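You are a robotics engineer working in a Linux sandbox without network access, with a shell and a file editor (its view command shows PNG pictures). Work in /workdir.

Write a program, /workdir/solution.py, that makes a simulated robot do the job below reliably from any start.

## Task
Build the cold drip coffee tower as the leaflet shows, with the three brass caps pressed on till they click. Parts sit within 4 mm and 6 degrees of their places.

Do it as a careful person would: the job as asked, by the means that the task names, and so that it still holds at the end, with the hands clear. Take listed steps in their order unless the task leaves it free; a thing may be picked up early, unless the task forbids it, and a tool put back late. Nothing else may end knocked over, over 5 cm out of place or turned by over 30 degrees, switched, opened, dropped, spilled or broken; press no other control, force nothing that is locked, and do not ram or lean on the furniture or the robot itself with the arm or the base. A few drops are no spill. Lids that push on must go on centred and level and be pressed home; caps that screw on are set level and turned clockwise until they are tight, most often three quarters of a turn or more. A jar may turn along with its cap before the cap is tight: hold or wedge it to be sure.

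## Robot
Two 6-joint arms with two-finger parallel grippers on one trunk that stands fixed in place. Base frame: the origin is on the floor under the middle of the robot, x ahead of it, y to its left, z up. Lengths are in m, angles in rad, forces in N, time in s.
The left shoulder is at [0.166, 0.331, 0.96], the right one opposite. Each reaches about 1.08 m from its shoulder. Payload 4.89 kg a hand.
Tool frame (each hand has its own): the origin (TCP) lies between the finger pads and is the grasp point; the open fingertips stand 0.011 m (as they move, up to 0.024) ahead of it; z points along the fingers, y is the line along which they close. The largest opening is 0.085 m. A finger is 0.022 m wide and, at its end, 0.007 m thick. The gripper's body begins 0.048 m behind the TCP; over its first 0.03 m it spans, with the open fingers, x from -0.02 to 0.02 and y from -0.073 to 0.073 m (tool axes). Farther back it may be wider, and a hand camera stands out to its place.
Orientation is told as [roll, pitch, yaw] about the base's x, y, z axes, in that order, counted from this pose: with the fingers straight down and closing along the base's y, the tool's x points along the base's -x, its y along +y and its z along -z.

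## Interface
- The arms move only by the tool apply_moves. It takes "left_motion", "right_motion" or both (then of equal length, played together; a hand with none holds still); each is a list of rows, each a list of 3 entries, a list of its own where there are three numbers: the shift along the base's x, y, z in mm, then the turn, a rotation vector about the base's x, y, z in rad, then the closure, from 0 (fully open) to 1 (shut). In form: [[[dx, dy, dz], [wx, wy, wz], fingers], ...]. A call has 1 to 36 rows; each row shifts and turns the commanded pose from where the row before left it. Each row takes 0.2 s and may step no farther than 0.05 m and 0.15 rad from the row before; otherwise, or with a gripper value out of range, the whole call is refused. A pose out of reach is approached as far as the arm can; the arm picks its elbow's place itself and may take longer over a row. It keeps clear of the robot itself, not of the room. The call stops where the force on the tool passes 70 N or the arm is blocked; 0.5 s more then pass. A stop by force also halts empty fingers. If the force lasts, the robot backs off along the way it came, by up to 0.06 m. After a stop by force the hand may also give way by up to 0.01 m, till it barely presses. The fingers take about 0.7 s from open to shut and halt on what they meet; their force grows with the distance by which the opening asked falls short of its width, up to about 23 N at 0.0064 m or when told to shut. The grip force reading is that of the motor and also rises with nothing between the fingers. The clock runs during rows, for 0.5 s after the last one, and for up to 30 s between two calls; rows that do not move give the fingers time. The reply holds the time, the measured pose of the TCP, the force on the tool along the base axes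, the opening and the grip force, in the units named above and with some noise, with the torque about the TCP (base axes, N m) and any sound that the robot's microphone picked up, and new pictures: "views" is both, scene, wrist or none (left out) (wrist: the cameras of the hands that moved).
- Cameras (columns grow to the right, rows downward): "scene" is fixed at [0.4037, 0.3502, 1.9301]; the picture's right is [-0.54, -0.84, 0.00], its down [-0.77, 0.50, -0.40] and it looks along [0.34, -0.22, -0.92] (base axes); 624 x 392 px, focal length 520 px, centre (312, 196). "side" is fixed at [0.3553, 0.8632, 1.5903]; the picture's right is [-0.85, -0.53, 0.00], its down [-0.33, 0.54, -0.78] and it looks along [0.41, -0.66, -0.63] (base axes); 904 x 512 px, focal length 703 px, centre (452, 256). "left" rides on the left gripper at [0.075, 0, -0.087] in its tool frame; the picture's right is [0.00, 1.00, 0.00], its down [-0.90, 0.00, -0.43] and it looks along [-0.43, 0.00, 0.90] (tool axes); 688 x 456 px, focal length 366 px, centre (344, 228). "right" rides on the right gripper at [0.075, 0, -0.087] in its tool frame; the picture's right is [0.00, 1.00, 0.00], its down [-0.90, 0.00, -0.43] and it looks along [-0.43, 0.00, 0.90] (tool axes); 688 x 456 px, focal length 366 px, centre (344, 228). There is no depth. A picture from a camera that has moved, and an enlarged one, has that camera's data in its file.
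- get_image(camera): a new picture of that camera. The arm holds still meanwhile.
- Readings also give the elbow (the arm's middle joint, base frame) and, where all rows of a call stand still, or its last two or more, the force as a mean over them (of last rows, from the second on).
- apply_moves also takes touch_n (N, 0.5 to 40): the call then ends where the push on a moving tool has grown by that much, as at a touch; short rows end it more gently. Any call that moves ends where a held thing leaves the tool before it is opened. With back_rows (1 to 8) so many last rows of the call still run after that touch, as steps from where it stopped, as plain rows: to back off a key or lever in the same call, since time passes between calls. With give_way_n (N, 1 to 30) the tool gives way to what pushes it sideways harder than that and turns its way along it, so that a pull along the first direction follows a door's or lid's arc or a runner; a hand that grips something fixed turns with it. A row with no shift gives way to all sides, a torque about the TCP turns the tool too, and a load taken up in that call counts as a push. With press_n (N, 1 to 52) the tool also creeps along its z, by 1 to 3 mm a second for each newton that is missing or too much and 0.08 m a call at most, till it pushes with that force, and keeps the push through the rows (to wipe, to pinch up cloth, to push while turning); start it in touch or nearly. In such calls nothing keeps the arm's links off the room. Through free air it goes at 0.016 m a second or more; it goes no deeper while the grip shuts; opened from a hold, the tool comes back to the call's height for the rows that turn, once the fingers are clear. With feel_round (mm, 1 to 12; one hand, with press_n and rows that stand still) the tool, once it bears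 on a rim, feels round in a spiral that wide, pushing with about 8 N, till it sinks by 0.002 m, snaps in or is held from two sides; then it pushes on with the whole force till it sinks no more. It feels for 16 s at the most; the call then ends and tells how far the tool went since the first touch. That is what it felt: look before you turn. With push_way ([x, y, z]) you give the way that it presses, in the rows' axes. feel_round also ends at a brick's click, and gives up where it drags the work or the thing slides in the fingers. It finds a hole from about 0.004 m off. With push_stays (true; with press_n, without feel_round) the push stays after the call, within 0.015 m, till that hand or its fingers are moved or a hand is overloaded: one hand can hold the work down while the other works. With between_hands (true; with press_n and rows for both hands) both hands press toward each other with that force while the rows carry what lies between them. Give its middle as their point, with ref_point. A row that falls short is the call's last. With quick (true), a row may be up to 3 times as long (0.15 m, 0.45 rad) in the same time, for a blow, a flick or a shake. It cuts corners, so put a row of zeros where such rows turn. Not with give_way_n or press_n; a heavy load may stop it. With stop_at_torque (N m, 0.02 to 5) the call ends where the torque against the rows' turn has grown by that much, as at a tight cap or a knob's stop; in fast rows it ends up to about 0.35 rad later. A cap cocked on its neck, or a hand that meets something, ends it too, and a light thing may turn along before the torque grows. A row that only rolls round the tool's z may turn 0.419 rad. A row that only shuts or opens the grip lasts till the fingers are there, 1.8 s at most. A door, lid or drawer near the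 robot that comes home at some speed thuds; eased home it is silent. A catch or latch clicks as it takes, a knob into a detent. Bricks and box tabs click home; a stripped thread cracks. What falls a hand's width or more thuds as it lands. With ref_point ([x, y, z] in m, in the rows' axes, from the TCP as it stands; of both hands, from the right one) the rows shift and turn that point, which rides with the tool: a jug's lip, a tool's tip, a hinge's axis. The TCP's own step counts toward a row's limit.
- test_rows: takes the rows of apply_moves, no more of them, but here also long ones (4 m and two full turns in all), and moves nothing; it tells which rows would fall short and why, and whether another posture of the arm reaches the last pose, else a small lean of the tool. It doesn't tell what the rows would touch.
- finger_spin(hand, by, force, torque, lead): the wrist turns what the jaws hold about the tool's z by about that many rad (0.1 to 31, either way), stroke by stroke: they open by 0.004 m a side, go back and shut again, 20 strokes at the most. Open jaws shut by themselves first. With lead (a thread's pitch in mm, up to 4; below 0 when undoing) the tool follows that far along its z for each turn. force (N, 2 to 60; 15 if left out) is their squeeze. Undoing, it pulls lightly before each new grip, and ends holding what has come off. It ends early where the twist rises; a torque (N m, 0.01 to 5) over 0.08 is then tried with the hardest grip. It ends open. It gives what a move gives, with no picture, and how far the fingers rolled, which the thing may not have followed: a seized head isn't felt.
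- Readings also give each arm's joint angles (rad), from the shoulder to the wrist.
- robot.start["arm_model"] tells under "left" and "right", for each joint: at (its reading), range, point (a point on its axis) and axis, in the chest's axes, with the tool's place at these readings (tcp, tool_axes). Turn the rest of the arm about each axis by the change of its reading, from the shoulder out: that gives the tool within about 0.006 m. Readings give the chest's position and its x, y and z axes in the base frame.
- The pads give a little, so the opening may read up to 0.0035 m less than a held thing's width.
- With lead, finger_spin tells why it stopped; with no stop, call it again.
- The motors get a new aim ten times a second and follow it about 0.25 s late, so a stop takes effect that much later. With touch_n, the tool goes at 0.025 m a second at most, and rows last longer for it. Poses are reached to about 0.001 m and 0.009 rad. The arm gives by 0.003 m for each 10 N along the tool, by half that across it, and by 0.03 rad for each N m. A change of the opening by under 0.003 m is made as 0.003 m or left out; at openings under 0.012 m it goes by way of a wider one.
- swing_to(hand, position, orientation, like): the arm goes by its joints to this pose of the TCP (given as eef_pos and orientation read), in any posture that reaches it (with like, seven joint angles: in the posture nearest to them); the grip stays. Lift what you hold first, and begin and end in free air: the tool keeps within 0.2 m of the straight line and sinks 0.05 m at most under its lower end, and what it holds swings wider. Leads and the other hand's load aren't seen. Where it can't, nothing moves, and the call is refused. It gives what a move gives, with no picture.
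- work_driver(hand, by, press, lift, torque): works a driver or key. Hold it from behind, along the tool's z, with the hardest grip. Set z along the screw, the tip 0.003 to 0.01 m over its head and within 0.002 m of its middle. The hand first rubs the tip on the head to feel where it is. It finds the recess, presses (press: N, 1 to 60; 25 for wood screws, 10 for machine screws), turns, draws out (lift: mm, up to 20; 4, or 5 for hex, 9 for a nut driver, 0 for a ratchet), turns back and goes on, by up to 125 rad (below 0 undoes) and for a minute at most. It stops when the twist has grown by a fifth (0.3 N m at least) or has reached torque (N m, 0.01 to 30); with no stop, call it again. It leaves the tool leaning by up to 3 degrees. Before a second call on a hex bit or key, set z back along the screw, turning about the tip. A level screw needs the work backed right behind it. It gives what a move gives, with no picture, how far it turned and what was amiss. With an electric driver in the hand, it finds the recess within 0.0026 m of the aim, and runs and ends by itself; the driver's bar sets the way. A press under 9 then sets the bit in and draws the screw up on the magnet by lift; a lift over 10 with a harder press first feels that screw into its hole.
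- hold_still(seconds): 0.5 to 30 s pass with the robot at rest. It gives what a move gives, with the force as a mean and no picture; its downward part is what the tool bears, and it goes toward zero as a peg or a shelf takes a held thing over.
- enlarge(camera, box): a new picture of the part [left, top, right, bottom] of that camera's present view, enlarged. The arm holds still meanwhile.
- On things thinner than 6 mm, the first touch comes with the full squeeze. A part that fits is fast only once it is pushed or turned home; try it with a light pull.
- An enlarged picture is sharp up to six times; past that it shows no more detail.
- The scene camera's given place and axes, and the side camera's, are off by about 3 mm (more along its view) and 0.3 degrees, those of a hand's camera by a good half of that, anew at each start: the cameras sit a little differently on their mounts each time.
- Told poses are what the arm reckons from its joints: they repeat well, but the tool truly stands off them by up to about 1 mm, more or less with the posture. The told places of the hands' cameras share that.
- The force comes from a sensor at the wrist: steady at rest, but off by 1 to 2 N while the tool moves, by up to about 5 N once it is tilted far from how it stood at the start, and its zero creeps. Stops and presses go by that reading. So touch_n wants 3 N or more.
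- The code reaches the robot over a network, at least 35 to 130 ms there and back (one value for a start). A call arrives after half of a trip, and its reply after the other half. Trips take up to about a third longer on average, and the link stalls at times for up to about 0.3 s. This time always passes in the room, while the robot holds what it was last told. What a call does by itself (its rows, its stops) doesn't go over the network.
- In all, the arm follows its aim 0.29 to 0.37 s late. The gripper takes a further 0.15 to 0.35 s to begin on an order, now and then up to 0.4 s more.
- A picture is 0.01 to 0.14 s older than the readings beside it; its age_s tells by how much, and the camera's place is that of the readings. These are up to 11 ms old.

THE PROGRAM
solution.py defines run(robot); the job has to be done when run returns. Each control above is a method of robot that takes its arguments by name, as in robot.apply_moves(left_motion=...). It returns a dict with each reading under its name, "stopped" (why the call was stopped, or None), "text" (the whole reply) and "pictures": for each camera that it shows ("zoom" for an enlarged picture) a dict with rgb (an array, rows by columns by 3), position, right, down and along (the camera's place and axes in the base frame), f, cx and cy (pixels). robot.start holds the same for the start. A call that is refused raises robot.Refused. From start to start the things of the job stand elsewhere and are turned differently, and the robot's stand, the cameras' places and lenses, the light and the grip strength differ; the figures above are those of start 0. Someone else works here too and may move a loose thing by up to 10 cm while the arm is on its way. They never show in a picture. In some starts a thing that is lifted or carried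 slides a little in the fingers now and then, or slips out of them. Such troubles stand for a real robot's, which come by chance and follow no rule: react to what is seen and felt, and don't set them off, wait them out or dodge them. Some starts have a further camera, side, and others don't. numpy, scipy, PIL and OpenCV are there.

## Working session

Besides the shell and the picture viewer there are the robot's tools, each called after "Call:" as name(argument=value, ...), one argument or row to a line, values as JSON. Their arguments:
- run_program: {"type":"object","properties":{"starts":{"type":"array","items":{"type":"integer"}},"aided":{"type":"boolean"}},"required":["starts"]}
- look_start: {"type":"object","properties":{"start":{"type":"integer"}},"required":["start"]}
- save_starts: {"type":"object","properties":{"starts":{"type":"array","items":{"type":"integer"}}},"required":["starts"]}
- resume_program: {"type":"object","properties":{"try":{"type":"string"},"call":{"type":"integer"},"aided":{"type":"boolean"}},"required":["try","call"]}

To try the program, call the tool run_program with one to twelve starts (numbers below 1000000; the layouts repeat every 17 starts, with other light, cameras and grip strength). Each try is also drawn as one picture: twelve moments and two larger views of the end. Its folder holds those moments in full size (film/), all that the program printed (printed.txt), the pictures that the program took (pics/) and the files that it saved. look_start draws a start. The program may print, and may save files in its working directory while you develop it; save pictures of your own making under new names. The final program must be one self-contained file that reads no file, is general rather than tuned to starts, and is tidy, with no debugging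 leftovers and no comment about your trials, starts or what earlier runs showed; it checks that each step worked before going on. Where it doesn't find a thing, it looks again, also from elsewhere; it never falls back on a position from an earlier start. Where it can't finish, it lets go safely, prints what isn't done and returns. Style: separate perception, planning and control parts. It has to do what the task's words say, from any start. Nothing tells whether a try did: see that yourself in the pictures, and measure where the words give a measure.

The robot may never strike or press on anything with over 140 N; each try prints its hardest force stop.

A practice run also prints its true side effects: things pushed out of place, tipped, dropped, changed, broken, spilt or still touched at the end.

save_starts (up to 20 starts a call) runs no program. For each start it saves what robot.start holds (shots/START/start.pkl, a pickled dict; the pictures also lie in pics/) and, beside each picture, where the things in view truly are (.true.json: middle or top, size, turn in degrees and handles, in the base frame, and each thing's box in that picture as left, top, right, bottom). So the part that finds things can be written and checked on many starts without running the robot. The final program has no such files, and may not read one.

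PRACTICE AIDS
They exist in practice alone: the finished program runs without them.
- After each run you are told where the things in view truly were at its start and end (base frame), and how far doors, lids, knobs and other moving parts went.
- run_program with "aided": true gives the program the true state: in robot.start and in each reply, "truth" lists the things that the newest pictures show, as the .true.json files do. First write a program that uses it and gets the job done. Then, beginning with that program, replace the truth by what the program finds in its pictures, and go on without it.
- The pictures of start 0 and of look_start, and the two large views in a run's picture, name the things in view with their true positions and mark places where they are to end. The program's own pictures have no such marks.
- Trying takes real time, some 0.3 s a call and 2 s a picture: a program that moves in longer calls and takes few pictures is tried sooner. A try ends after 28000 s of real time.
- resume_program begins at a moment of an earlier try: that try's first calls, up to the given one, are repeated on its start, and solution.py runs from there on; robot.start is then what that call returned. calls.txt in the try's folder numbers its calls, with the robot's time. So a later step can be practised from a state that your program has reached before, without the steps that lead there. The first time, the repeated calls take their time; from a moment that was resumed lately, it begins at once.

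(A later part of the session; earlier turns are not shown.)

```bash
cd /workdir; cat src/f_planning.py
```

```text
# ============================================================================
# Planning
# ============================================================================

ROOMY = 25 * MM
PAD_MARGIN, HAND_MARGIN, ARM_MARGIN = 1.2 * MM, 1 * MM, 8 * MM
# By how much the open fingers stand wider than the thing between them, and the cost of that.
SLACKS = {22 * MM: 0.0, 12 * MM: 0.5, 6 * MM: 1.5}


def gaps(things, balls):
    """The gap between each ball and the nearest thing or the table, cut off where it is roomy."""
    centres, radii = balls[..., :3].reshape(-1, 3), balls[..., 3].ravel()
    distance = centres[:, 2] - TABLE_HEIGHT
    for size in (radii < 16 * MM, radii >= 16 * MM):
        within = radii[size].max(initial=0) + ROOMY
        distance[size] = np.minimum(distance[size], distance_to(things, centres[size], within))
    return np.minimum(distance - radii, ROOMY).reshape(balls.shape[:-1])


def spare_room(arm, joints, opening, things):
    """For each set of joint angles, the room beyond the margins: at the pads, and at the rest of the arm."""
    spare, reached = np.full((len(joints), 2), -1.0), ~np.isnan(joints[:, 0])
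    if reached.any():
        hand, links = placed_balls(arm.poses(joints[reached]), hand_balls(opening)), arm.balls(joints[reached])
        camera, forearm = hand[:, -3:-2], links[:, :-4]
        folded = norm(camera[..., :3] - forearm[..., :3]) - camera[..., 3] - forearm[..., 3]
        at_hand, at_links = gaps(things, hand), np.minimum(gaps(things, links).min(1), folded.min(1) - 10 * MM)
        spare[reached, 0] = at_hand[:, :PAD_BALLS].min(1) - PAD_MARGIN
        spare[reached, 1] = np.minimum(at_hand[:, PAD_BALLS:].min(1) - HAND_MARGIN, at_links - ARM_MARGIN)
    return spare


def strain(joints, spare):
    """A cost for postures near the arm's limits and in tight places; endless where they are ruled out."""
    elbow, wrist, roll = joints[:, 2], np.abs(joints[:, 4]), np.abs(joints[:, 5])
    posture = 2 * np.maximum([0.65 - elbow, np.abs(wrist - np.pi / 2) - 0.8, roll - 2.6], 0).sum(0) + 0.1 * roll
    tightness = np.sum([2 * MM, 8 * MM] / (np.maximum(spare, 0) + 1.5 * MM), 1)
    return np.where(spare.min(1) > 0, posture + tightness, np.inf)


@dataclass(eq=False)
class Grip:
    """A way to hold a thing: the tool's pose in the thing's frame, and the width between the pads.

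    In a rough grip the thing is caught anyhow, and there is no telling how it will sit.
    """
    hold: np.ndarray
    width: float
    cost: float = 0.0
    rough: bool = False


# Where round things are gripped: the radius there, and heights over the foot, the best first.
BANDS = {"long post": (11.5, (90, 70, 110, 125)), "short post": (11.5, (70, 55, 90)), "carafe": (27, (72, 76)),
         "funnel": (28, (33, 36)), "chamber": (27.5, (66, 72)), "sieve": (28, (56, 58.5)),
         "spreader": (7.8, (19, 21)), "cap": (11, (12, 15)), "globe": (26.8, (116, 118)),
         "stopper": (29, (13, 15.5)), "needle": (10, (110, 112.5, 115))}
# Where else they may be gripped when they have fallen.
SPARE_BANDS = {"long post": [(11.5, (50, 32, 8)), (5, (153,))], "short post": [(11.5, (35, 100, 8)), (5, (123,))],
               "carafe": [(36, (28, 8))], "funnel": [(5.3, (3,))], "chamber": [(27.5, (28,)), (34, (47.5,))],
               "sieve": [(23.6, (32, 12))], "spreader": [(27, (8.5,)), (20.3, (3,))], "stopper": [(23.6, (3,))],
               "globe": [(34, (36.5,))], "needle": [(3, (80, 60, 40, 20))]}
TILTS = np.array([0, 12, 22, 30, 38, 45, 52, 60, 68, 76, 90, 105, 120, 135, 150, 165, 180]) * DEG


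def pinch(contact, width, tilt, bite, aside=0):
    """The tool that pinches along y at the contact's pose, tilted about y.

    Its tips are `bite` beyond the contact, and its pads' middle is `aside` from it (mm).
    """
    return contact @ turn(-Y * tilt) @ frame((aside * MM, 0, fingertip(width) - bite * MM), FINGERS_DOWN)


def round_grips(radius, heights, manner):
    tilts = steps(150, 4) * DEG if manner == "fine" else np.r_[TILTS, -TILTS[1:-1]]
    contacts = {"usual": [(16, 0), (10, 0), (5.5, 0)], "spare": [(10, 0), (5.5, 0), (3, 0)],
                "fine": [(7, 0), (3.5, 0), (4.5, 6), (4.5, -6)]}[manner]
    for (rank, height), tilt, (bite, aside) in itertools.product(enumerate(heights), tilts, contacts):
        hold = pinch(frame(Z * height * MM), 2 * radius * MM, tilt, bite, aside)
        sights = carry(inverse(hold @ CAMERA_MOUNT), [(0, 0, 0), (0, 0, -35 * MM)])
        unseen = np.sum(np.abs(np.arctan2(sights[:, 1], sights[:, 2])) > 28 * DEG)
        cost = 0.15 * rank + 4 / bite + 0.15 * abs(aside) + 0.5 * unseen + 0.7 * abs(tilt - 25 * DEG) ** 0.5
        yield Grip(hold, 2 * radius * MM, cost)


def end_grips(kind):
    """One pad goes on the thing's foot, the other one on its top."""
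    shape = SHAPES[kind]
    for side, aside, bite in itertools.product((1, -1), steps(5, 2.5), (8, 5.5, 3.5, 2)):
        contact = frame(shape.middle) @ turn(X * side * np.pi / 2)
        yield Grip(pinch(contact, shape.high[2], 0, bite, aside), shape.high[2], 1 + 4 / bite + 0.1 * abs(aside))


def plate_grips():
    """One finger goes into the middle hole, the other one on the edge."""
    board = SHAPES["plate"].solids[0]
    for side, half_turn, tilt in itertools.product(range(4), (0, np.pi), steps(32, 4) * DEG):
        finger = 11 * MM / np.cos(tilt) + board.half[2] * abs(np.tan(tilt))
        width = board.half[1] - np.sqrt(board.holes[0, 2] ** 2 - finger ** 2)
        contact = turn(Z * side * np.pi / 2) @ upright((0, width / 2 - board.half[1], board.half[2]), half_turn)
        for bite in (12, 4):
            yield Grip(pinch(contact, width, tilt, bite), width, 6 / bite + 5 * abs(tilt) + 240 * tilt ** 4)


def rough_grips(thing):
    """Rough grips about the middle of a thing as it lies now, in sets of about one width."""
    sets, skin = {}, carry(thing.pose, thing.shape.skin)
    for yaw, tilt, bite, aside in grid(np.arange(0, 360, 10) * DEG, steps(84, 7) * DEG, (12, 5, -3), (0, -8, 8)):
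        tool = pinch(upright(skin.mean(0), yaw), 40 * MM, tilt, bite, aside)
        x, y, z = carry(inverse(tool), skin).T
        caught = y[(np.abs(x) < 11 * MM) & (np.abs(fingertip(40 * MM) - 19 * MM - z) < 17 * MM)]
        if len(caught) > 3 and 5 * MM < np.ptp(caught) < FULL_OPENING - 6 * MM:
            hold = inverse(thing.pose) @ tool @ frame(Y * (caught.max() + caught.min()) / 2)
            width = np.ceil(np.ptp(caught) / (4 * MM)) * 4 * MM
            missed = 1 - np.ptp(caught) / np.ptp(y[np.abs(x) < 25 * MM])
            sets.setdefault(width, []).append(Grip(hold, width, 8 * missed + 0.15 * (abs(aside) - bite + 12), True))
    return list(sets.values())


def is_clean(kind, grip):
    """Whether nothing but the pads' faces touches the thing in this grip."""
    balls = placed_balls(grip.hold[None], hand_balls(grip.width))[0, PAD_BALLS:]
    room = SHAPES[kind].distance(balls[:, :3], 60 * MM) - balls[:, 3]
    return room.min() > 3.5 * MM and pad_gap(Thing(kind, np.eye(4)), grip.hold, grip.width) > -0.45 * MM


@cache
def grip_sets(kind, manner):
    """The usual, the fine, the spare or the endwise grips, in sets of about one width."""
    if manner == "endwise":
        sets = [end_grips(kind)] if kind in ("cap", "spreader", "stopper") else []
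    elif manner == "spare":
        sets = [round_grips(*spare, manner) for spare in SPARE_BANDS.get(kind, [])]
    else:
        sets = [plate_grips() if kind == "plate" else round_grips(*BANDS[kind], manner)]
    return list(filter(None, ([grip for grip in grips if is_clean(kind, grip)] for grips in sets)))


@dataclass
class Load:
    """A thing in a hand: the grip that is planned with, the hold as measured, and how it showed when it was gripped.

    `illusion` is the shift, in the tool's frame, from where the thing is to where the hand's camera shows it.
    """
    thing: Thing
    arm: Arm
    grip: Grip
    hold: np.ndarray
    support: float
    illusion: np.ndarray
    in_doubt: bool = False


@dataclass
class Access:
    """How a hand gets at a thing: its pose there, the shifts by which it leaves, and by how much it cuts the margins.

    `meant` is the thing's pose in the tool's frame once the fingers have shut on it.
    """
    tool: np.ndarray
    meant: np.ndarray
    opening: float
    empty_way: np.ndarray
    loaded_way: np.ndarray
    leeway: float


class Site:
    """The ways in which one arm can hold a thing at one pose, by grip and by spin about the thing's axis.

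    With skews (degrees about the upright), also the ways in which the pads turn the thing as they shut.
    """

    def __init__(self, arm, thing, others, grips, rise=0.0, step=15, leeway=0.0, skews=(0,)):
        self.arm, self.thing, self.others, self.rise, self.leeway, self.accesses = arm, thing, others, rise, leeway, {}
        spins = np.arange(0, 1 if thing.kind == "plate" else 360, step)
        turns = grid(skews, spins) * DEG
        poses = np.array([spun(thing, skew) @ thing.pose @ turn(Z * spin) for skew, spin in turns])
        self.spins = turns[:, 1]
        tools = poses @ np.array([grip.hold for grip in grips])[:, None]
        joints = arm.joints(tools.reshape(-1, 4, 4))
        joints[tools[..., 2, 2].ravel() > 0.3] = np.nan
        costs = [strain(batch, spare_room(arm, batch, grips[0].width, others) + leeway)
                 for batch in np.array_split(joints, len(joints) // 3000 + 1)]
        self.grips, self.tools = grips, tools
        self.costs = np.concatenate(costs).reshape(tools.shape[:2]) + 5 * np.abs(turns[:, 0])

    def narrowed(self):
        """Drops the grips that are ruled out; None if all are."""
        kept = np.flatnonzero(np.isfinite(self.costs.min(1)))
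        self.grips, self.tools, self.costs = [self.grips[k] for k in kept], self.tools[kept], self.costs[kept]
        return self if len(kept) else None

    def along(self, tool, shifts, opening, things):
        joints = self.arm.joints(np.array([shifted(tool, shift) for shift in shifts]))
        spare = spare_room(self.arm, joints, opening, things) + self.leeway
        jumps = np.r_[False, np.abs(np.diff(joints, axis=0)).max(1) > 0.5]
        return np.where(jumps, np.inf, strain(joints, spare))

    def empty_way(self, tool, width):
        """The cost, the opening and the shift of the best straight way out for the open hand."""
        back, ways = -tool[:3, 2], []
        itself = self.thing.shape.distance
        directions = [back, unit(back + Z), Z, unit(back * [1, 1, 0] + 0.05 * Z)]
        for (rank, direction), slack in itertools.product(enumerate(directions), SLACKS):
            opening, shifts = min(width + slack, FULL_OPENING), np.outer(np.linspace(0, 0.1, 15), direction)
            balls = placed_balls(np.array([inverse(self.thing.pose) @ shifted(tool, shift) for shift in shifts]),
                                 hand_balls(opening))
            room = (itself(balls[..., :3].reshape(-1, 3), 60 * MM).reshape(len(shifts), -1) - balls[..., 3]).min(1)
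            costs = np.where(room > 2 * MM - self.leeway, self.along(tool, shifts, opening, self.others), np.inf)
            costs = np.maximum.accumulate(costs) + 12 * (0.1 - norm(shifts)) + 0.3 * rank + SLACKS[slack]
            end = int(np.argmin(np.where(room > 8 * MM, costs, np.inf)[7:])) + 7
            ways.append((costs[end], opening, shifts[end]))
            if costs[end] < 2 + SLACKS[slack]:
                break
        return min(ways, key=lambda way: way[0])

    def loaded_way(self, tool, width):
        """The cost and the shift of a straight way out that brings the held thing clear of the others."""
        skin = carry(self.thing.pose, self.thing.shape.skin)
        lengths = np.arange(0, 0.15, 0.006)
        back = unit(-tool[:3, 2] * [1, 1, 0] - 0.01 * X)
        sideways = [unit(carry(turn(Z * yaw * DEG), back) + slope * Z)
                    for yaw, slope in [(0, 0.25)] + [(yaw, 0.04) for yaw in (0, 40, -40, 90, -90)]]
        for direction in [Z] if self.rise else [Z] + sideways:
            shifts = np.outer(lengths, direction)
            room = distance_to(self.others, (skin + shifts[:, None]).reshape(-1, 3), ROOMY).reshape(len(shifts), -1).min(1)
            costs = np.where(room > min(room[0], 0) - 1.5 * MM, self.along(tool, shifts, width, self.others), np.inf)
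            costs = np.maximum.accumulate(costs) + 80 * np.maximum(18 * MM - room, 0)
            costs += 50 * np.maximum(max(self.rise, 20 * MM) + 16 * MM - lengths, 0) + lengths
            end = int(np.argmin(np.where((room > 5 * MM) & (lengths > self.rise), costs, np.inf)))
            if end:
                return costs[end], shifts[end]
        return np.inf, None

    def settle(self, index):
        """The access by a grip's cheapest spin; None while that spin's cost is still being raised to its true one."""
        key = index, int(np.argmin(self.costs[index]))
        if key in self.accesses:
            return self.accesses[key]
        tool, width = self.tools[key], self.grips[index].width
        cost, loaded = self.loaded_way(tool, width)
        if np.isfinite(cost):
            empty_cost, opening, empty = self.empty_way(tool, width)
            meant = inverse(turn(Z * self.spins[key[1]]) @ self.grips[index].hold)
            cost, self.accesses[key] = (cost + empty_cost) / 2, Access(tool, meant, opening, empty, loaded, self.leeway)
        self.costs[key] = max(cost - 0.4, self.costs[key])
        return None


def common_grip(sites, limit=np.inf):
    """The cheapest grip that suits all the sites, as (cost, grip, accesses); None if none is under the limit."""
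    own = np.array([grip.cost for grip in sites[0].grips])
    while True:
        totals = own + sum(site.costs.min(1) for site in sites)
        index = int(np.argmin(totals))
        if not totals[index] < limit:
            return None
        accesses = [site.settle(index) for site in sites]
        if None not in accesses:
            return totals[index], sites[0].grips[index], accesses


@dataclass
class Transfer:
    """One arm takes a thing to a pose; `depth` is how far the thing goes into or onto something there."""
    arm: Arm
    grip: Grip
    pick: Access
    target: np.ndarray
    depth: float
    cost: float


RACK_DEPTHS = {"globe": 34, "chamber": 45, "funnel": 18, "needle": 100, "long post": 15, "short post": 15}
# The leans at which things are put down on the bare table.
TABLE_LEANS = {"plate": 0, "carafe": 0, "sieve": 0, "spreader": 0, "stopper": 0, "cap": 90, "long post": 90,
               "short post": 90, "needle": 86, "funnel": 48, "chamber": 75, "globe": 70}


def free_spots(kind, others, count):
    """Places on the table with room for a thing and for a hand over it."""
    spots = grid(np.arange(0.66, 0.9, 0.02), np.arange(-0.5, 0.5, 0.02), [TABLE_HEIGHT])
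    columns = (spots[:, None] + np.outer([0.008, 0.03, 0.06, 0.16, 0.28], Z)).reshape(-1, 3)
    room = distance_to(others, columns, 0.2).reshape(len(spots), -1).min(1)
    breadth = norm(SHAPES[kind].hull[:, :2]).max()
    merits = np.where((room > breadth + 30 * MM) & (spots[:, 0] > TABLE_EDGE + breadth + 30 * MM),
                      np.minimum(room, breadth + 0.09) - 0.15 * np.abs(spots[:, 1]), -np.inf)
    for _ in range(count):
        if np.isfinite(merits.max()):
            spot = spots[np.argmax(merits)]
            merits[norm(spots - spot) < 0.11] = -np.inf
            yield spot


def table_places(kind, lean, others):
    yaws = (0, 90, 180, 270) if kind == "plate" else (180, 135, 225, 90, 270, 0) if lean else (0,)
    for spot in free_spots(kind, others, 5):
        yield from ((upright(spot, yaw * DEG) @ rest_pose(kind, lean), 0.0) for yaw in yaws)


def parking_places(kind, others):
    """Poses, with their depths, in which a thing can be put down for a while."""
    for slot in World(others).free_slots(kind):
        depth = RACK_DEPTHS.get(kind, 0) * MM
        yield from ((slot @ turn(Z * yaw), depth) for yaw in np.arange(0, 360, 90 if kind == "plate" else 360) * DEG)
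    yield from table_places(kind, TABLE_LEANS[kind], others)


ARMS = [Arm(hand) for hand in HANDS]
ALL_ARMS = ARMS + [Arm(hand, flipped=True) for hand in HANDS]
# Ever wider searches for a way to pick a thing up: arms, manners of grip with their steps in spin, leeway and surcharge.
SEARCHES = [(ARMS, {"usual": 15}, 0, 0), (ARMS, {"endwise": 5, "fine": 5, "spare": 10}, 0, 0),
            (ALL_ARMS, {"endwise": 1.5, "fine": 6, "spare": 6}, 3 * MM, 8)]
GOOD_TRANSFER, REGRIP_SAVING = 6.0, 2.0


def pick_sites(thing, others, search=SEARCHES[0]):
    arms, manners, leeway, _ = search
    skews = (0, 10, -10, 20, -20) if leeway and thing.kind == "cap" else (0,)
    sites = [Site(arm, thing, others, grips, 0, step, leeway, skews).narrowed()
             for arm in arms for manner, step in manners.items() for grips in grip_sets(thing.kind, manner)]
    return sorted(filter(None, sites), key=lambda site: site.costs.min())


def pick_cost(thing, others):
    """How hard it is to pick the thing up at all."""
    best = np.inf
    for search in SEARCHES:
        for site in pick_sites(thing, others, search) if best > GOOD_TRANSFER + search[3] else []:
            best = min(best, (common_grip([site], best) or [np.inf])[0] + search[3])
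    return best


def best_transfer(picks, target, others, depth, limit=np.inf):
    """The cheapest transfer from one of the sites to the target pose."""
    best = None
    for pick in picks:
        if pick.costs.min() < limit:
            found = common_grip([pick, Site(pick.arm, Thing(pick.thing.kind, target), others, pick.grips, depth)], limit)
            if found:
                limit, grip, (access, _) = found
                best = Transfer(pick.arm, grip, access, target, depth, limit)
    return best


def plan_transfers(thing, others, target, depth, later=None):
    """The transfers that bring a thing to its target: straight there, or else by way of a parking place.

    With `later`, the things that will stand about when its turn comes, it is parked now in any case.
    """
    best, least = [], np.inf
    for search in SEARCHES:
        surcharge = search[3]
        picks = pick_sites(thing, others, search) if least > GOOD_TRANSFER + surcharge + 1 else []
        picks = [site for site in picks if common_grip([site], least - surcharge)]
        direct = None if later else best_transfer(picks, target, others, depth, least - surcharge)
        if direct:
            best, least = [direct], direct.cost + surcharge
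        for pose, sunk in parking_places(thing.kind, later or others) if picks and least > GOOD_TRANSFER else []:
            limit, regrip = least - surcharge + REGRIP_SAVING, pick_sites(Thing(thing.kind, pose), later or others)
            second = best_transfer(regrip, target, later or others, depth, limit)
            first = second and best_transfer(picks, pose, others, sunk, limit - second.cost)
            if first:
                best, least = [first, second], first.cost + second.cost + surcharge - REGRIP_SAVING
                if second.cost < GOOD_TRANSFER:
                    break
    return best


def plan_righting(thing, others):
    """For a thing that no plan suits: a transfer to a free place, as nearly upright as the hand can turn it."""
    for search in SEARCHES:
        picks = [site for site in pick_sites(thing, others, search) if common_grip([site])]
        for lean in sorted((0, 30, 55, 75, 90), reverse=thing.kind == "cap") if picks else ():
            for pose, depth in table_places(thing.kind, lean, others):
                transfer = best_transfer(picks, pose, others, depth)
                if transfer:
                    return transfer
    return None


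def plan_fetching(thing, others):
    """For a thing that no proper grip gets at: a transfer without a target, which fetches it out in a rough grip."""
    best, least = None, np.inf
    for arm, grips in itertools.product(ALL_ARMS, rough_grips(thing)):
        site = Site(arm, thing, others, grips, step=360, leeway=1.5 * MM).narrowed()
        found = site and common_grip([site], least - 4 * arm.flipped)
        if found:
            least = found[0] + 4 * arm.flipped
            best = Transfer(arm, found[1], found[2][0], None, 0, least)
    return best


def plan_putting(load, target, depth, others):
    """How the hand gets at the target with the thing as it holds it; None if it can't."""
    for leeway in (0, 3 * MM):
        found = common_grip([Site(load.arm, Thing(load.thing.kind, target), others, [load.grip], depth, 5, leeway)])
        if found:
            return found[2][0]
    return None


def plan_setting_down(load, tool, others):
    """Poses of the tool, the best first, in which it all but sets its load down on a free place, however that sits."""
    thing, options = Thing(load.thing.kind, tool @ inverse(load.hold)), []
    rightings = [np.eye(4), turn(Rotation.align_vectors(-Z, tool[:3, 2])[0].as_rotvec())]
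    stands = World(others).free_slots("plate") if thing.kind == "plate" else []
    spots = [*free_spots(thing.kind, others, 5), *(stand[:3, 3] for stand in stands)]
    for spot, righting, yaw in itertools.product(spots, rightings, steps(180, 30) * DEG):
        motion = upright(spot, yaw) @ righting @ frame(-thing.middle)
        balls, bottom = placed_balls((motion @ tool)[None], hand_balls(load.grip.width))[0], thing.moved(motion).bottom
        lowest = min(bottom, np.min(balls[:, 2] - balls[:, 3]))
        low = shifted(motion @ tool, Z * (spot[2] + 10 * MM - lowest))
        joints = load.arm.joints(np.array([shifted(low, Z * height) for height in np.linspace(0, 0.08, 5)]))
        cost = strain(joints, spare_room(load.arm, joints, load.grip.width, others)).max()
        if np.isfinite(cost):
            options.append((cost + 40 * (bottom - lowest) + 0.5 * norm(turn_between(tool, low)), low))
    return [low for _, low in sorted(options, key=lambda option: option[0])]


def plan_leaving(load, tool, others):
    """The opening and the shift with which the hand gets clear of what it has held."""
    thing = Thing(load.thing.kind, tool @ inverse(load.hold))
    cost, opening, way = Site(load.arm, thing, others, [load.grip], leeway=3 * MM).empty_way(tool, load.grip.width)
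    return (opening, way) if np.isfinite(cost) else (min(load.grip.width + 6 * MM, FULL_OPENING), 0 * way)


class Router:
    """Finds an arm's way through free air, as corners in joint space."""

    LEVERS = np.array([0.9, 0.9, 0.6, 0.35, 0.3, 0.18])
    # Ever wider searches: the numbers of chance detours and of steps out of the ends, and the room (mm) that is wanted.
    TRIES = [(0, 0, 10), (30, 0, 10), (90, 0, 10), (90, 0, 4), (60, 20, 4), (60, 25, 1), (200, 10, 1)]
    chance = np.random.default_rng(0)

    def __init__(self, arm, things, opening, load=np.zeros((0, 3))):
        self.arm, self.things, self.opening = arm, things, opening
        self.load = np.c_[load, np.zeros(len(load))]

    def room(self, joints):
        load = gaps(self.things, placed_balls(self.arm.poses(joints), self.load))
        return np.minimum(spare_room(self.arm, joints, self.opening, self.things).min(1), load.min(1, initial=ROOMY))

    def is_clear(self, joints, ends, rooms, wanted):
        """Whether each posture has room enough; near the ends it needs hardly more than they have."""
        poses, away = self.arm.poses(joints), norm((joints[:, None] - ends) * self.LEVERS)
        needed = np.minimum((np.minimum(rooms, 0.6 * rooms) - 1 * MM + 12 * wanted * away).min(1), wanted)
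        over_table = min(TABLE_EDGE + 0.04, self.arm.poses(ends)[:, 0, 3].min() - 0.02)
        nearest = over_table if len(self.load) and wanted > 5 * MM else 0.33
        return (self.room(joints) > needed) & (poses[:, 0, 3] > nearest) & (poses[:, 2, 3] < 1.45)

    def way_out(self, joints, count):
        """Postures that lead in so many small steps from a tight place up into the open."""
        way = [joints]
        for _ in range(count):
            trials = way[-1] + self.chance.normal(0, 7 * MM, (80, 6)) / self.LEVERS
            trials = np.vstack([way[-1], trials[~np.isnan(self.arm.joints(self.arm.poses(trials))[:, 0])]])
            rooms = np.min([self.room(trials), self.room((trials + way[-1]) / 2), np.full(len(trials), 12 * MM)], 0)
            way.append(trials[np.argmax(rooms + 0.15 * self.arm.poses(trials)[:, 2, 3])])
        return way

    def detours(self, ends, count):
        """Postures above and before the two ends, and so many by chance about and under the way between them."""
        chance = self.chance
        shifts = grid([0, -0.06, -0.16], [0], [0, 0.03, 0.07, 0.12, 0.18, 0.27])[1:]
        shares = np.r_[np.repeat([0, 1], len(shifts)), np.clip(chance.uniform(-0.4, 1.4, count), 0, 1)]
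        poses = self.arm.poses(ends[0] + shares[:, None] * (ends[1] - ends[0]))
        strays = chance.uniform((-0.3, -0.2, -0.05), (0.05, 0.2, 0.35), (count, 3)) * chance.uniform(0.1, 1, (count, 1))
        poses[:, :3, 3] += np.vstack([shifts, shifts, strays])
        if len(self.load):
            lowered = poses.copy()
            lowered[:, 2, 3] -= self.heights(poses) - chance.uniform(0.14, 0.4, len(poses)) ** 2
            poses = np.vstack([poses, lowered])
        joints = self.arm.joints(poses)
        return joints[~np.isnan(joints[:, 0])]

    def heights(self, poses):
        """How high the load hangs over the table."""
        return placed_balls(poses, self.load)[..., 2].min(1) - TABLE_HEIGHT

    def hazards(self, corners):
        """The weight of each leg: a load is best carried low, and far from the table's edge."""
        if not len(self.load):
            return 1
        poses = self.arm.poses(corners)
        hazards = 1 + 25 * self.heights(poses) * (1 + 6 * np.maximum(TABLE_EDGE + 0.2 - poses[:, 0, 3], 0))
        return np.add.outer(hazards, hazards) / 2

    def route(self, start, goal):
        ends = np.array([start, goal])
        rooms = self.room(ends)
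        for count, way_steps, room in self.TRIES[2 if len(self.load) else 0:]:
            first, last, wanted = self.way_out(start, way_steps), self.way_out(goal, way_steps), room * MM
            detours = np.vstack([*first[1:], *last[1:], self.detours(np.array([first[-1], last[-1]]), count)])
            corners = np.vstack([ends, detours[self.is_clear(detours, ends, rooms, wanted)]])
            lengths, clear = norm((corners[:, None] - corners) * self.LEVERS), set()
            costs = lengths * self.hazards(corners) + 0.1
            while True:
                onward, path = dijkstra(costs, indices=1, return_predecessors=True)[1], [0]
                while onward[path[-1]] >= 0:
                    path.append(onward[path[-1]])
                if path[-1] != 1:
                    break
                for leg in sorted(set(zip(path, path[1:])) - clear, key=min):
                    joints = np.linspace(*corners[list(leg)], int(lengths[leg] / (12 * MM)) + 8)
                    if not all(self.is_clear(part, ends, rooms, wanted).all() for part in (joints[3::6], joints)):
                        costs[leg] = costs[leg[::-1]] = np.inf
                        break
                    clear.add(leg)
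                else:
                    return corners[path]
        return None


def plan_looks(world, points, distances, arms, former_eyes):
    """Arms and their joint angles from which the hand's camera sees the points anew, the best first."""
    aim, looks = points.mean(0), []
    slants = [(0, 0)] + list(itertools.product((20, 38, 55, 70), range(0, 360, 30)))
    for (slant, bearing), distance in itertools.product(slants, distances):
        sight = upright(aim, bearing * DEG) @ turn(Y * (np.pi - slant * DEG)) @ frame(-Z * distance)
        tools = np.array([sight @ turn(Z * roll) @ turn(-X * 8 * DEG) for roll in np.arange(0, 360, 45) * DEG])
        likeness = max([unit(eye - aim) @ -sight[:3, 2] for eye in former_eyes], default=0)
        cost = 0.3 * abs(slant - 25) * DEG + distance + 10 * max(likeness - 0.8, 0)
        looks.append((sight[:3, 3], cost, tools @ inverse(CAMERA_MOUNT)))
    options = []
    for arm in arms:
        joints = arm.joints(np.vstack([tools for _, _, tools in looks]))
        room = spare_room(arm, joints, FULL_OPENING, world.things + world.lost)
        costs = strain(joints, room - 8 * MM).reshape(len(looks), -1)
        for (eye, cost, _), rolls, postures in zip(looks, costs, joints.reshape(len(looks), -1, 6)):
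            seen = in_sight(eye, points, world.things).mean() if np.isfinite(rolls.min()) else 0
            if seen:
                options.append((cost + 0.2 * rolls.min() - 3 * seen, arm, postures[np.argmin(rolls)]))
    return [option[1:] for option in sorted(options, key=lambda option: option[0])]
```

```bash
cd /workdir; cat src/g_control.py; cat src/e_hunting.py
```

```text
# ============================================================================
# Control
# ============================================================================

class Trouble(Exception):
    """Something didn't go as planned; the job takes stock and tries again."""


class NoWay(Trouble):
    """There is no free way for an arm; it hasn't moved."""


class Hopeless(Exception):
    """The job can't be finished."""


MOST_ROWS, ROW_SHIFT, ROW_TURN = 36, 0.044, 0.13


def eased(length):
    """Shares of a way that would take `length` rows at full speed, with a gentle start and end."""
    for count in itertools.count(1):
        speeds = np.minimum(np.minimum(np.arange(count), np.arange(count)[::-1]) / 2.5 + 0.2, 1)
        if speeds.sum() >= length:
            return np.cumsum(speeds) / speeds.sum()


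def straight(start, end, pace=1.0):
    length = max(apart(start, end) / ROW_SHIFT, norm(turn_between(start, end)) / ROW_TURN)
    return [blend(start, end, share) for share in eased(length / pace)]


def swept(arm, start, end, pace):
    """The tool's poses, row by row, while the joints go evenly from start to end."""
    joints = np.linspace(start, end, 60)
    poses = arm.poses(joints)
    turns = Rotation.from_matrix(poses[1:, :3, :3] @ poses[:-1, :3, :3].transpose(0, 2, 1)).magnitude()
    rows = np.max([norm(np.diff(poses[:, :3, 3], axis=0)) / ROW_SHIFT, turns / ROW_TURN,
                   np.abs(np.diff(joints, axis=0)).max(1) / 0.2], 0)
    marks = np.r_[0, np.cumsum(rows + 1e-9)]
    shares = np.interp(eased(marks[-1] / pace) * marks[-1], marks, np.linspace(0, 1, len(marks)))
    return list(arm.poses(start + shares[:, None] * (end - start)))


class Body:
    """The robot: its readings, its moves and its pictures."""

    def __init__(self, robot):
        self.robot, self.reading = robot, robot.start
        self.closures = {hand: 1 - min(self.opening(hand) / FULL_OPENING, 1) for hand in HANDS}
        self.mounts, self.greys = dict.fromkeys(HANDS, CAMERA_MOUNT), {}
        self.slipped, self.sounds = False, []

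    def tool(self, hand):
        rotation = Rotation.from_euler("xyz", self.reading[f"{hand}_orientation"]).as_matrix()
        return frame(self.reading[f"{hand}_eef_pos"], rotation @ FINGERS_DOWN)

    def joints(self, hand):
        return np.delete(self.reading[f"{hand}_joint angles"], 2)

    def arm(self, hand):
        return Arm(hand, bool(self.joints(hand)[4] < 0))

    def opening(self, hand):
        return self.reading[f"{hand}_grip_width"]

    @property
    def clicked(self):
        return bool({"click", "snap"} & set(self.sounds))

    def call(self, control, **arguments):
        try:
            reply = getattr(self.robot, control)(**arguments)
        except self.robot.Refused as refusal:
            raise Trouble(f"the robot refused a move ({refusal})") from None
        self.reading = {**self.reading, **reply}
        self.sounds += reply.get("heard", "").replace(",", " ").split()
        self.slipped |= "left the tool" in (reply["stopped"] or "")
        return reply

    def follow(self, paths, **options):
        """Leads each hand through its poses, one a row; tells why the move was stopped, if it was."""
        count = max(map(len, paths.values()))
        for rows in np.array_split(np.arange(count), -(-count // MOST_ROWS)):
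            motions = {}
            for hand, path in paths.items():
                poses = [self.tool(hand)] + [path[min(row, len(path) - 1)] for row in rows]
                motions[f"{hand}_motion"] = [
                    [((after - before)[:3, 3] / MM).tolist(), turn_between(before, after).tolist(), self.closures[hand]]
                    for before, after in zip(poses, poses[1:])]
            stopped = self.call("apply_moves", **motions, **options)["stopped"]
            if stopped:
                return stopped
        return None

    def go(self, paths, **options):
        """Like follow, for moves that must arrive."""
        stopped = self.follow(paths, **options)
        for hand, path in paths.items():
            if stopped or apart(self.tool(hand), path[-1]) > 6 * MM:
                raise Trouble(f"the {hand} hand didn't arrive ({stopped})")

    def move(self, hand, pose, pace=0.5):
        self.go({hand: straight(self.tool(hand), pose, pace)})

    def feel_along(self, hand, pose, force):
        """Goes slowly straight to a pose, and gives up at a touch."""
        start = self.tool(hand)
        count = int(apart(start, pose) / (4.5 * MM)) + 2
        self.go({hand: [blend(start, pose, share) for share in np.linspace(0, 1, count)[1:]]}, touch_n=force)

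    def press_down(self, hand, force):
        """Presses straight down with this force, and eases off again."""
        path = [shifted(self.tool(hand), -Z * depth) for depth in np.linspace(0, 5 + 0.8 * force, 30)[1:] * MM]
        if not self.follow({hand: path}, touch_n=force):
            self.follow({hand: [shifted(self.tool(hand), (self.tool(hand) - path[-1])[:3, 3])]})

    def travel(self, arm, corners, pace):
        path = []
        for start, end in zip(corners, corners[1:]):
            leg = swept(arm, start, end, pace)
            if path and len(path + leg) > MOST_ROWS:
                self.go({arm.hand: path})
                path = []
            path += leg
        self.go({arm.hand: path})

    def swing(self, arm):
        """Swings an arm's wrist over, into the posture of this one."""
        pose = arm.poses(arm.threshold[None])[0]
        angles = Rotation.from_matrix(pose[:3, :3] @ FINGERS_DOWN).as_euler("xyz")
        self.call("swing_to", hand=arm.hand, position=pose[:3, 3].tolist(), orientation=angles.tolist(),
                  like=np.insert(arm.threshold, 2, 0).tolist())
        if self.arm(arm.hand) != arm:
            raise Trouble(f"the {arm.hand} wrist didn't swing over")

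    def stand(self, hand, rows=1, **options):
        return self.call("apply_moves", **{f"{hand}_motion": [[[0, 0, 0], [0, 0, 0], self.closures[hand]]] * rows}, **options)

    def set_fingers(self, hand, opening):
        closure = float(np.clip(1 - opening / FULL_OPENING, 0, 1))
        if abs(closure - self.closures[hand]) > 0.01:
            self.closures[hand] = closure
            self.stand(hand)
            self.slipped = False

    def seen_tool(self, hand, picture):
        """The tool's pose for a picture of its camera, whose axes are told more finely than the tool's own."""
        axes = np.c_[picture["right"], picture["down"], picture["along"]] @ CAMERA_MOUNT[:3, :3].T
        return frame(self.tool(hand)[:3, 3], Rotation.from_matrix(axes).as_matrix())

    def hand_balls(self, hand, tool):
        return placed_balls(tool[None], hand_balls(min(round(self.opening(hand), 3), FULL_OPENING)))[0]

    def look(self, hand):
        """A view from a hand's camera, and the tool's pose in it."""
        picture = self.stand(hand, views="wrist")["pictures"][hand]
        tool = self.seen_tool(hand, picture)
        return View(picture, tool @ self.mounts[hand], self.hand_balls(hand, tool)[:-3], self.greys.get(hand)), tool

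    def overlook(self):
        """A view from the fixed camera."""
        picture = self.call("get_image", camera="scene")["pictures"]["scene"]
        camera = frame(picture["position"], np.c_[picture["right"], picture["down"], picture["along"]])
        balls = [self.hand_balls(hand, self.tool(hand)) for hand in HANDS]
        balls += [self.arm(hand).balls(self.joints(hand)[None])[0] for hand in HANDS]
        return View(picture, camera, np.vstack(balls), self.greys.get("scene"))


def ray_lengths(origins, ways, things, opaque=False):
    """How far each ray goes till it meets a thing or the table's plane."""
    ends = np.minimum((origins[:, 2] - TABLE_HEIGHT) / np.maximum(-ways[:, 2], 1e-3), 0.9)
    lengths, going = np.zeros(len(ways)), np.arange(len(ways))
    while len(going):
        room = distance_to(things, origins[going] + lengths[going, None] * ways[going], 40 * MM, opaque)
        going, room = going[room > 0.4 * MM], room[room > 0.4 * MM]
        lengths[going] += np.maximum(room, 1.2 * MM)
        going = going[lengths[going] < ends[going]]
    return np.minimum(lengths, ends)


class Terrain:
    """The heights of what a falling thing may land on.

    Its layers: under the racks and plates, and over all; then both again with widened holes and without thin things.
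    """

    CORNER, CELL, CELLS = np.float32([0.48, -0.78]), np.float32(3 * MM), np.array([260, 520])

    def __init__(self, things):
        cells = self.CORNER + self.CELL * (grid(*map(np.arange, self.CELLS)) + 0.5)
        origins = np.vstack([np.c_[cells, np.full(len(cells), TABLE_HEIGHT + ceiling)] for ceiling in (0.05, 0.5)])
        tops = origins[:, 2] - ray_lengths(origins, np.tile(-Z, (len(origins), 1)), things)
        tops = np.float32(tops).reshape(-1, *self.CELLS)
        self.layers = np.concatenate([tops, ndimage.minimum_filter(tops, (1, 3, 3))])

    def under(self, points, layers):
        cells = np.clip(((points[..., :2] - self.CORNER) / self.CELL).astype(int), 0, self.CELLS - 1)
        return self.layers[layers, cells[..., 0], cells[..., 1]]


def spread_out(points, count):
    """So many of the points, as far from each other as may be."""
    kept, away = [], norm(points) + 1
    for _ in range(min(count, len(points))):
        kept.append(np.argmax(away))
        away = np.minimum(away, norm(points - points[kept[-1]]))
    return points[kept]


def drawn_evenly(weights, count):
    return np.searchsorted(np.cumsum(weights), (np.arange(count) + 0.5) / count * weights.sum())


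class Template:
    """How a kind of thing looks from a direction in its x-z plane, as points about its middle.

    The points on edges come first, with their tangents; then follow points of its colours.
    """

    RANGE = 0.28

    def __init__(self, kind, slant, count):
        shape, itself = SHAPES[kind], [Thing(kind, np.eye(4))]
        toward = carry(turn(Y * slant * DEG), Z)
        eye = shape.middle + self.RANGE * toward
        points, tangents, _, weights = shape.outline(eye)
        weights = weights * in_sight(eye, points, itself)
        # Edges that lie on each other in the picture count as one.
        flat, normals = (points - eye) / ((points - eye) @ toward)[:, None], unit(np.cross(points - eye, tangents))
        alike = np.exp(-(norm(flat[:, None] - flat) * self.RANGE / (2.5 * MM)) ** 2) * (normals @ normals.T) ** 8
        weights = weights ** 2 / (alike @ weights + 1e-9)
        on_edges = drawn_evenly(weights, count)
        self.length, self.tangents, self.colours, points = weights.sum(), np.float32(tangents[on_edges]), [], [points[on_edges]]
        for solid in shape.solids:
            seen = in_sight(eye, solid.skin(), itself)
            if seen.any():
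                points.append(solid.skin()[drawn_evenly(seen, count // 4)])
                self.colours += [list(COLOURS).index(solid.colour)] * (count // 4)
        self.points = np.float32(np.vstack(points) - shape.middle)


template = cache(Template)


class Clues:
    """What a view shows beyond the known things, as planes at half size: edges by their direction, then colours.

    The planes come in several spreads (pixels), and tell by how much a place stands out.
    """

    DIRECTIONS, SPREADS = 8, (5, 2, 1)

    def __init__(self, view, known):
        self.view, self.size = view, view.size // 2
        clear = 1 - view.robot_mask()
        self.depths = self.halved(self.known_depths(known) * clear, cv2.INTER_NEAREST) + np.float32(6 * MM)
        self.depths[[0, -1]] = self.depths[:, [0, -1]] = 0
        edges = [plane * clear for plane in self.strange_edges(known)]
        colours = [np.float32(view.share(colour)) * clear * (1 - view.mask(known, colour)) for colour in COLOURS]
        self.planes = {}
        for spread in self.SPREADS:
            lines = [self.widened(plane, spread, spread) for plane in edges]
            areas = [self.widened(plane, spread // 2, spread) for plane in colours]
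            self.planes[spread] = np.float16([plane - cv2.blur(plane, (25, 25)) - 0.03 for plane in lines]
                                             + [(plane - plane.mean() - 0.1) * (1 - plane.mean()) ** 4 for plane in areas])

    def halved(self, plane, interpolation=cv2.INTER_AREA):
        return cv2.resize(plane, tuple(self.size), interpolation=interpolation)

    def widened(self, plane, radius, blur):
        disc = cv2.getStructuringElement(cv2.MORPH_ELLIPSE, (2 * radius + 1,) * 2)
        return self.halved(cv2.GaussianBlur(cv2.dilate(plane, disc), (0, 0), blur / 2))

    def known_depths(self, known):
        view = self.view
        rows, columns = (np.arange(2, size, 4) for size in view.size[::-1])
        rays = np.c_[(grid(rows, columns)[:, ::-1] - view.centre) / view.focal, np.ones(len(rows) * len(columns))]
        lengths = ray_lengths(np.tile(view.eye, (len(rays), 1)), unit(rays) @ view.camera[:3, :3].T, known, opaque=True)
        depths = cv2.dilate(np.float32(lengths / norm(rays)).reshape(len(rows), -1), np.ones((2, 2)))
        return cv2.resize(depths, tuple(view.size), interpolation=cv2.INTER_NEAREST)

    def strange_edges(self, known):
        """For each direction of their normals, how clear the edges are that belong to no known thing."""
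        view, dashes = self.view, np.zeros((0, 2, 2))
        for _, points, directions, _ in EdgeFitter(known, [view]).edges(np.eye(4)):
            dashes = view.project(points[:, None] + directions[:, :1] * [[-5 * MM], [5 * MM]])[0]
        runs, (xx, xy, yy) = unit(dashes[:, 1] - dashes[:, 0]), cv2.split(view.tensor(1))
        for angle in np.arange(self.DIRECTIONS) * np.pi / self.DIRECTIONS:
            nx, ny = np.float32([np.cos(angle), np.sin(angle)])
            across = xx * nx * nx + 2 * xy * nx * ny + yy * ny * ny
            plane = np.maximum(4 * across - 3 * (xx + yy), 0) / (xx + yy + FAINT_EDGE ** 2)
            cv2.polylines(plane, list(np.int32(dashes[np.abs(runs @ [nx, ny]) < 0.5])), False, 0, 5)
            yield plane

    def match(self, look, middles, axes, spread):
        """How well a template fits at each of these places in the camera's frame, and the share of it that is seen."""
        count, (width, height) = len(look.tangents), map(int, self.size)
        x, y, z = axes.transpose(1, 0, 2) @ look.points.T + middles.T[..., None]
        tx, ty, tz = axes.transpose(1, 0, 2) @ look.tangents.T
        x, y = x / z, y / z
        columns, rows = (np.clip((self.view.focal * slope + float(centre)) / 2, 0, size - 1).astype(np.int32)
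                         for slope, centre, size in zip((x, y), self.view.centre, (width, height)))
        cells = rows * width + columns
        seen = self.depths.take(cells) > z
        turns = cv2.phase(tx - x[:, :count] * tz, ty - y[:, :count] * tz) / np.pi + 0.5
        cells[:, :count] += (turns * self.DIRECTIONS + 0.5).astype(np.int32) % self.DIRECTIONS * width * height
        cells[:, count:] += (self.DIRECTIONS + np.int32(look.colours)) * width * height
        values = np.float32(self.planes[spread].take(cells)) * seen
        return values[:, :count].mean(1) + 0.5 * values[:, count:].mean(1), seen.mean(1)

    def rate(self, kind, middles, axes, spread, count):
        """The evidence for a thing at each of these places, and the share of it that would be seen."""
        view, rating = self.view, np.zeros((2, len(middles)))
        pixels, depths = view.project(middles)
        framed = view.frames(pixels, -10) & (depths > SHAPES[kind].radius / 2 + 0.05)
        middles, axes = np.float32((middles - view.eye) @ view.camera[:3, :3]), np.float32(view.camera[:3, :3].T @ axes)
        slants = np.zeros(len(middles), int)
        if kind not in YAW_PERIODS:
            toward, along = -unit(middles), axes[..., 2]
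            slants = 6 * np.round(np.arccos(np.clip(np.sum(toward * along, 1), -1, 1)) / (6 * DEG)).astype(int)
            across = unit(np.cross(along, toward))
            axes = np.stack([np.cross(across, along), across, along], -1)
        for slant in np.unique(slants[framed]):
            look, chosen = template(kind, slant, count), np.flatnonzero(framed & (slants == slant))
            for rows in np.array_split(chosen, len(chosen) * count // 100000 + 1):
                rating[:, rows] = self.match(look, middles[rows], axes[rows], spread)
            nearness = np.minimum(Template.RANGE / depths[chosen], 1.3)
            rating[0, chosen] *= (look.length / template(kind, 48, count).length) ** 0.85 * nearness ** 0.5
        return rating


class Hunt:
    """Looks through ever more views for a lost thing, which may lie anyhow and on anything.

    A guess is a row of six: the thing's middle, the level rotation vector that tips it, and its spin.
    """

    # Stage by stage: how many guesses are kept, the clues' spread, and the sizes (mm) of the changes that are tried.
    STAGES = [(300, 5, (4, 3)), (100, 2, (3, 2, 1.5)), (25, 1, (2, 1.5, 1, 0.7, 0.5))]
    # The evidence by which one view bears a guess out; less will do for glass and steel.
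    ENOUGH = {"cap": 0.6, "spreader": 0.4, "stopper": 0.4, "chamber": 0.22, "globe": 0.2, "funnel": 0.22, "base": 0.2}

    def __init__(self, kind, known):
        self.kind, self.shape, self.known, self.terrain = kind, SHAPES[kind], known, Terrain(known)
        self.leans, self.lever = np.array(REST_LEANS[kind]) * DEG, 0.6 * self.shape.radius
        self.chance, self.clues, self.guesses = np.random.default_rng(0), [], np.zeros((0, 6))
        self.enough, self.checked = self.ENOUGH.get(kind, 0.28), np.zeros((0, 3))

    @staticmethod
    def axes(guesses):
        return (Rotation.from_rotvec(guesses[:, 3:] * [1, 1, 0]) * Rotation.from_rotvec(guesses[:, 3:] * Z)).as_matrix()

    def thing(self, guess):
        return Thing(self.kind, frame(guess[:3], self.axes(guess[None])[0]) @ frame(-self.shape.middle))

    def scattered(self, view, count):
        """Guesses all over what the view shows, each let down onto the terrain."""
        chance, is_round = self.chance, self.kind not in YAW_PERIODS
        places = chance.uniform((TABLE_EDGE, -0.68, 0), (1.15, 0.68, 0), (4 * count, 3))
        layers = chance.integers(len(self.terrain.layers), size=len(places))
        places[:, 2] = self.terrain.under(places, layers) + 15 * MM
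        shown = np.flatnonzero(view.frames(view.project(places)[0], -10) & (norm(places - view.eye) < 0.5))[:count]
        places, layers, count = places[shown] * [1, 1, 0], layers[shown], len(shown)
        propped = np.arccos(chance.uniform(-0.6, 1, count)) if is_round else chance.exponential(12 * DEG, count)
        leans = np.where(chance.random(count) < 0.5, chance.choice(self.leans, count), propped)
        ways, spins = chance.uniform(0, 2 * np.pi, (2, count))
        guesses = np.c_[places, leans * np.cos(ways), leans * np.sin(ways), spins]
        skin = spread_out(self.shape.skin - self.shape.middle, 40)
        for rows in np.array_split(np.arange(count), count // 4000 + 1):
            points = np.float32(skin @ self.axes(guesses[rows]).transpose(0, 2, 1) + places[rows, None])
            guesses[rows, 2] = (self.terrain.under(points, layers[rows, None]) - points[..., 2]).max(1, initial=0)
        return guesses

    def scores(self, guesses, clues, spread, count):
        """The evidence for the guesses, a little less for those that would have to be propped up."""
        axes = self.axes(guesses)
        evidence = sum(each.rate(self.kind, guesses[:, :3], axes, spread, count)[0] for each in clues)
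        return evidence * (1 - 0.15 * self.propped(guesses))

    def propped(self, guesses):
        """From 0 for a lean at which the thing rests by itself, to 1 for leans far from these."""
        return np.minimum(np.abs(norm(guesses[:, 3:5])[:, None] - self.leans).min(1) / (6 * DEG), 1)

    def plausible(self, guesses, scores):
        """The scores, lessened for guesses that float, cut into what is known, or lean with nothing to prop them."""
        spokes = (self.shape.skin - self.shape.middle) @ self.axes(guesses).transpose(0, 2, 1)
        points = guesses[:, None, :3] + spokes
        room = distance_to(self.known, points.reshape(-1, 3), 20 * MM).reshape(points.shape[:2])
        misfit = np.maximum(np.abs(np.minimum(room, points[..., 2] - TABLE_HEIGHT).min(1) - 0.5 * MM) - 2.5 * MM, 0)
        level = np.ptp(self.terrain.under(points + 0.15 * spokes, 1), axis=1) < 2 * MM
        return scores - 20 * misfit - 0.3 * np.abs(scores) * level * self.propped(guesses)

    def best_distinct(self, guesses, scores, count):
        guesses, kept = guesses[np.argsort(-scores)[:60 * count]], []
        axes = self.axes(guesses)
        marks = np.c_[guesses[:, :3], self.lever * axes[..., 2], self.lever * axes[..., 0] * (self.kind in YAW_PERIODS)]
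        while len(guesses) and len(kept) < count:
            kept.append(guesses[0])
            others = norm(marks - marks[0]) > 8 * MM
            guesses, marks = guesses[others], marks[others]
        return np.array(kept)

    def improved(self, guesses, spread, size):
        """For each guess the best of some chance changes, and its score.  Half of the changes keep its lean."""
        rows, tries = np.arange(len(guesses))[:, None], min(12000 // len(guesses), 500)
        changes = self.chance.normal(0, size, (len(guesses), tries, 6)) * self.chance.uniform(0.3, 1, (tries, 1))
        sight = unit(guesses[:, None, :3] - self.clues[-1].view.eye)
        changes[..., :3] += 2 * sight * np.sum(changes[..., :3] * sight, -1, keepdims=True)
        changes[..., 3:] /= self.lever
        changes[:, 0] = 0
        trials = guesses[:, None] + changes
        trials[:, ::2, 3:5] = unit(trials[:, ::2, 3:5]) * norm(guesses[:, None, None, 3:5])
        scores = self.scores(trials.reshape(-1, 6), self.clues, spread, 128 if spread == 1 else 64).reshape(-1, tries)
        leaders = np.c_[np.argsort(-scores, 1)[:, :3], 2 * scores[:, ::2].argmax(1), 0 * rows]
        trials, scores = trials[rows, leaders], scores[rows, leaders]
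        scores = self.plausible(trials.reshape(-1, 6), scores.ravel()).reshape(scores.shape)
        return trials[rows[:, 0], scores.argmax(1)], scores.max(1)

    def add(self, view):
        """Takes a further view into account; the guesses are then sorted, the best first."""
        self.clues.append(Clues(view, self.known))
        fresh = self.scattered(view, 600000)
        fresh = fresh[np.argsort(-self.scores(fresh, self.clues[-1:], 5, 24))[:20000]]
        guesses = np.vstack([self.guesses, fresh])
        if len(guesses):
            scores = self.scores(guesses, self.clues, 5, 64)
            for count, spread, sizes in self.STAGES:
                guesses = self.best_distinct(guesses, scores, count)
                for size in sizes:
                    guesses, scores = self.improved(guesses, spread, size * MM)
            self.guesses = self.best_distinct(guesses, scores, len(guesses))

    def witnesses(self, guess, least):
        """The views that see much of the guess and show at least so much evidence for that."""
        evidence, seen = np.hstack([each.rate(self.kind, guess[None, :3], self.axes(guess[None]), 1, 128)
                                    for each in self.clues])
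        return [each.view for each, good in zip(self.clues, (seen > 0.35) & (evidence > least * seen)) if good]

    def checks(self, guess):
        return np.sum(norm(self.checked - guess[:3]) < 0.5 * self.shape.radius + 10 * MM)

    def suspect(self, fussiness):
        """The best guess that is worth a look from elsewhere, and the eyes that have seen it; None if there is none."""
        for guess in self.guesses:
            views = self.witnesses(guess, fussiness * self.enough)
            if views and self.checks(guess) < min(len(views), 3):
                self.checked = np.vstack([self.checked, guess[:3]])
                return self.thing(guess), [view.eye for view in views]
        return None

    def grounded(self, thing):
        """The thing brought to bear on what is under it, where that takes only a little lift or fall."""
        lowered = let_down(thing.moved(frame(6 * MM * Z)), self.known, 12 * MM)
        return lowered if apart(thing.pose, lowered.pose) < 5.2 * MM else thing

    def sighting(self, guess, views):
        """The guess as the views show it; where it all but rests by itself, it is made to."""
        lean = self.leans[np.argmin(np.abs(self.leans - norm(guess[3:5])))]
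        if abs(lean - norm(guess[3:5])) > (15 if self.kind == "cap" else 2.5) * DEG:
            return confirm(self.thing(guess), views, self.known)
        resting_guess = np.r_[guess[:3], lean * unit(guess[3:5]), guess[5]]
        sighting = confirm(self.grounded(self.thing(resting_guess)), views, self.known)
        sighting.thing = self.grounded(sighting.thing)
        return sighting

    def catch(self):
        """The thing, once views from two sides bear one of the best guesses out; else None."""
        for guess in self.guesses[:3]:
            views = self.witnesses(guess, self.enough)
            sights = unit(np.reshape([view.eye for view in views], (-1, 3)) - guess[:3])
            if np.min(sights @ sights.T, initial=1) < np.cos((8 if self.checks(guess) else 25) * DEG):
                sighting = self.sighting(guess, views)
                if sighting.support > 0.3 and (self.checks(guess) > 1 or not sighting.ambiguous):
                    return sighting.thing
        return None


class Hopes:
    """For places just over the table and over what stands on it, how likely it is that what is sought is there."""

    def __init__(self, terrain, lost=()):
        level = grid(np.arange(TABLE_EDGE + 0.02, 1.13, 0.02), np.arange(-0.64, 0.65, 0.02), [0])
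        self.places = np.unique(np.vstack([level + np.outer(terrain.under(level, layer) + 12 * MM, Z)
                                           for layer in (0, 1)]).round(4), axis=0)
        self.weights = np.where(self.places[:, 2] < TABLE_HEIGHT + 0.1, 0.01, 0.002)
        for thing, (spread, weight) in itertools.product(lost, [(0.025, 10), (0.09, 1), (0.2, 0.1)]):
            below = self.places[:, 2] < thing.middle[2] + 0.05
            self.weights += weight * below * np.exp(-(norm((self.places - thing.middle)[:, :2]) / spread) ** 2)

    def next_places(self, views, things):
        """The likeliest patch of the places that the views haven't shown."""
        weights = self.weights * (distance_to(things, self.places + 10 * MM * Z, 20 * MM) > 12 * MM)
        for view in views:
            framed = view.frames(view.project(self.places)[0], 30) & (norm(self.places - view.eye) < 0.5)
            weights[framed & view.sees(self.places, things)] *= 0.003
        close = norm(self.places[:, None] - self.places) < 0.07
        aimed = close[np.argmax(close @ weights)]
        aimed = aimed & (weights > 0.1 * weights[aimed].max())
        self.weights[aimed] *= 0.15
        return self.places[aimed]
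```

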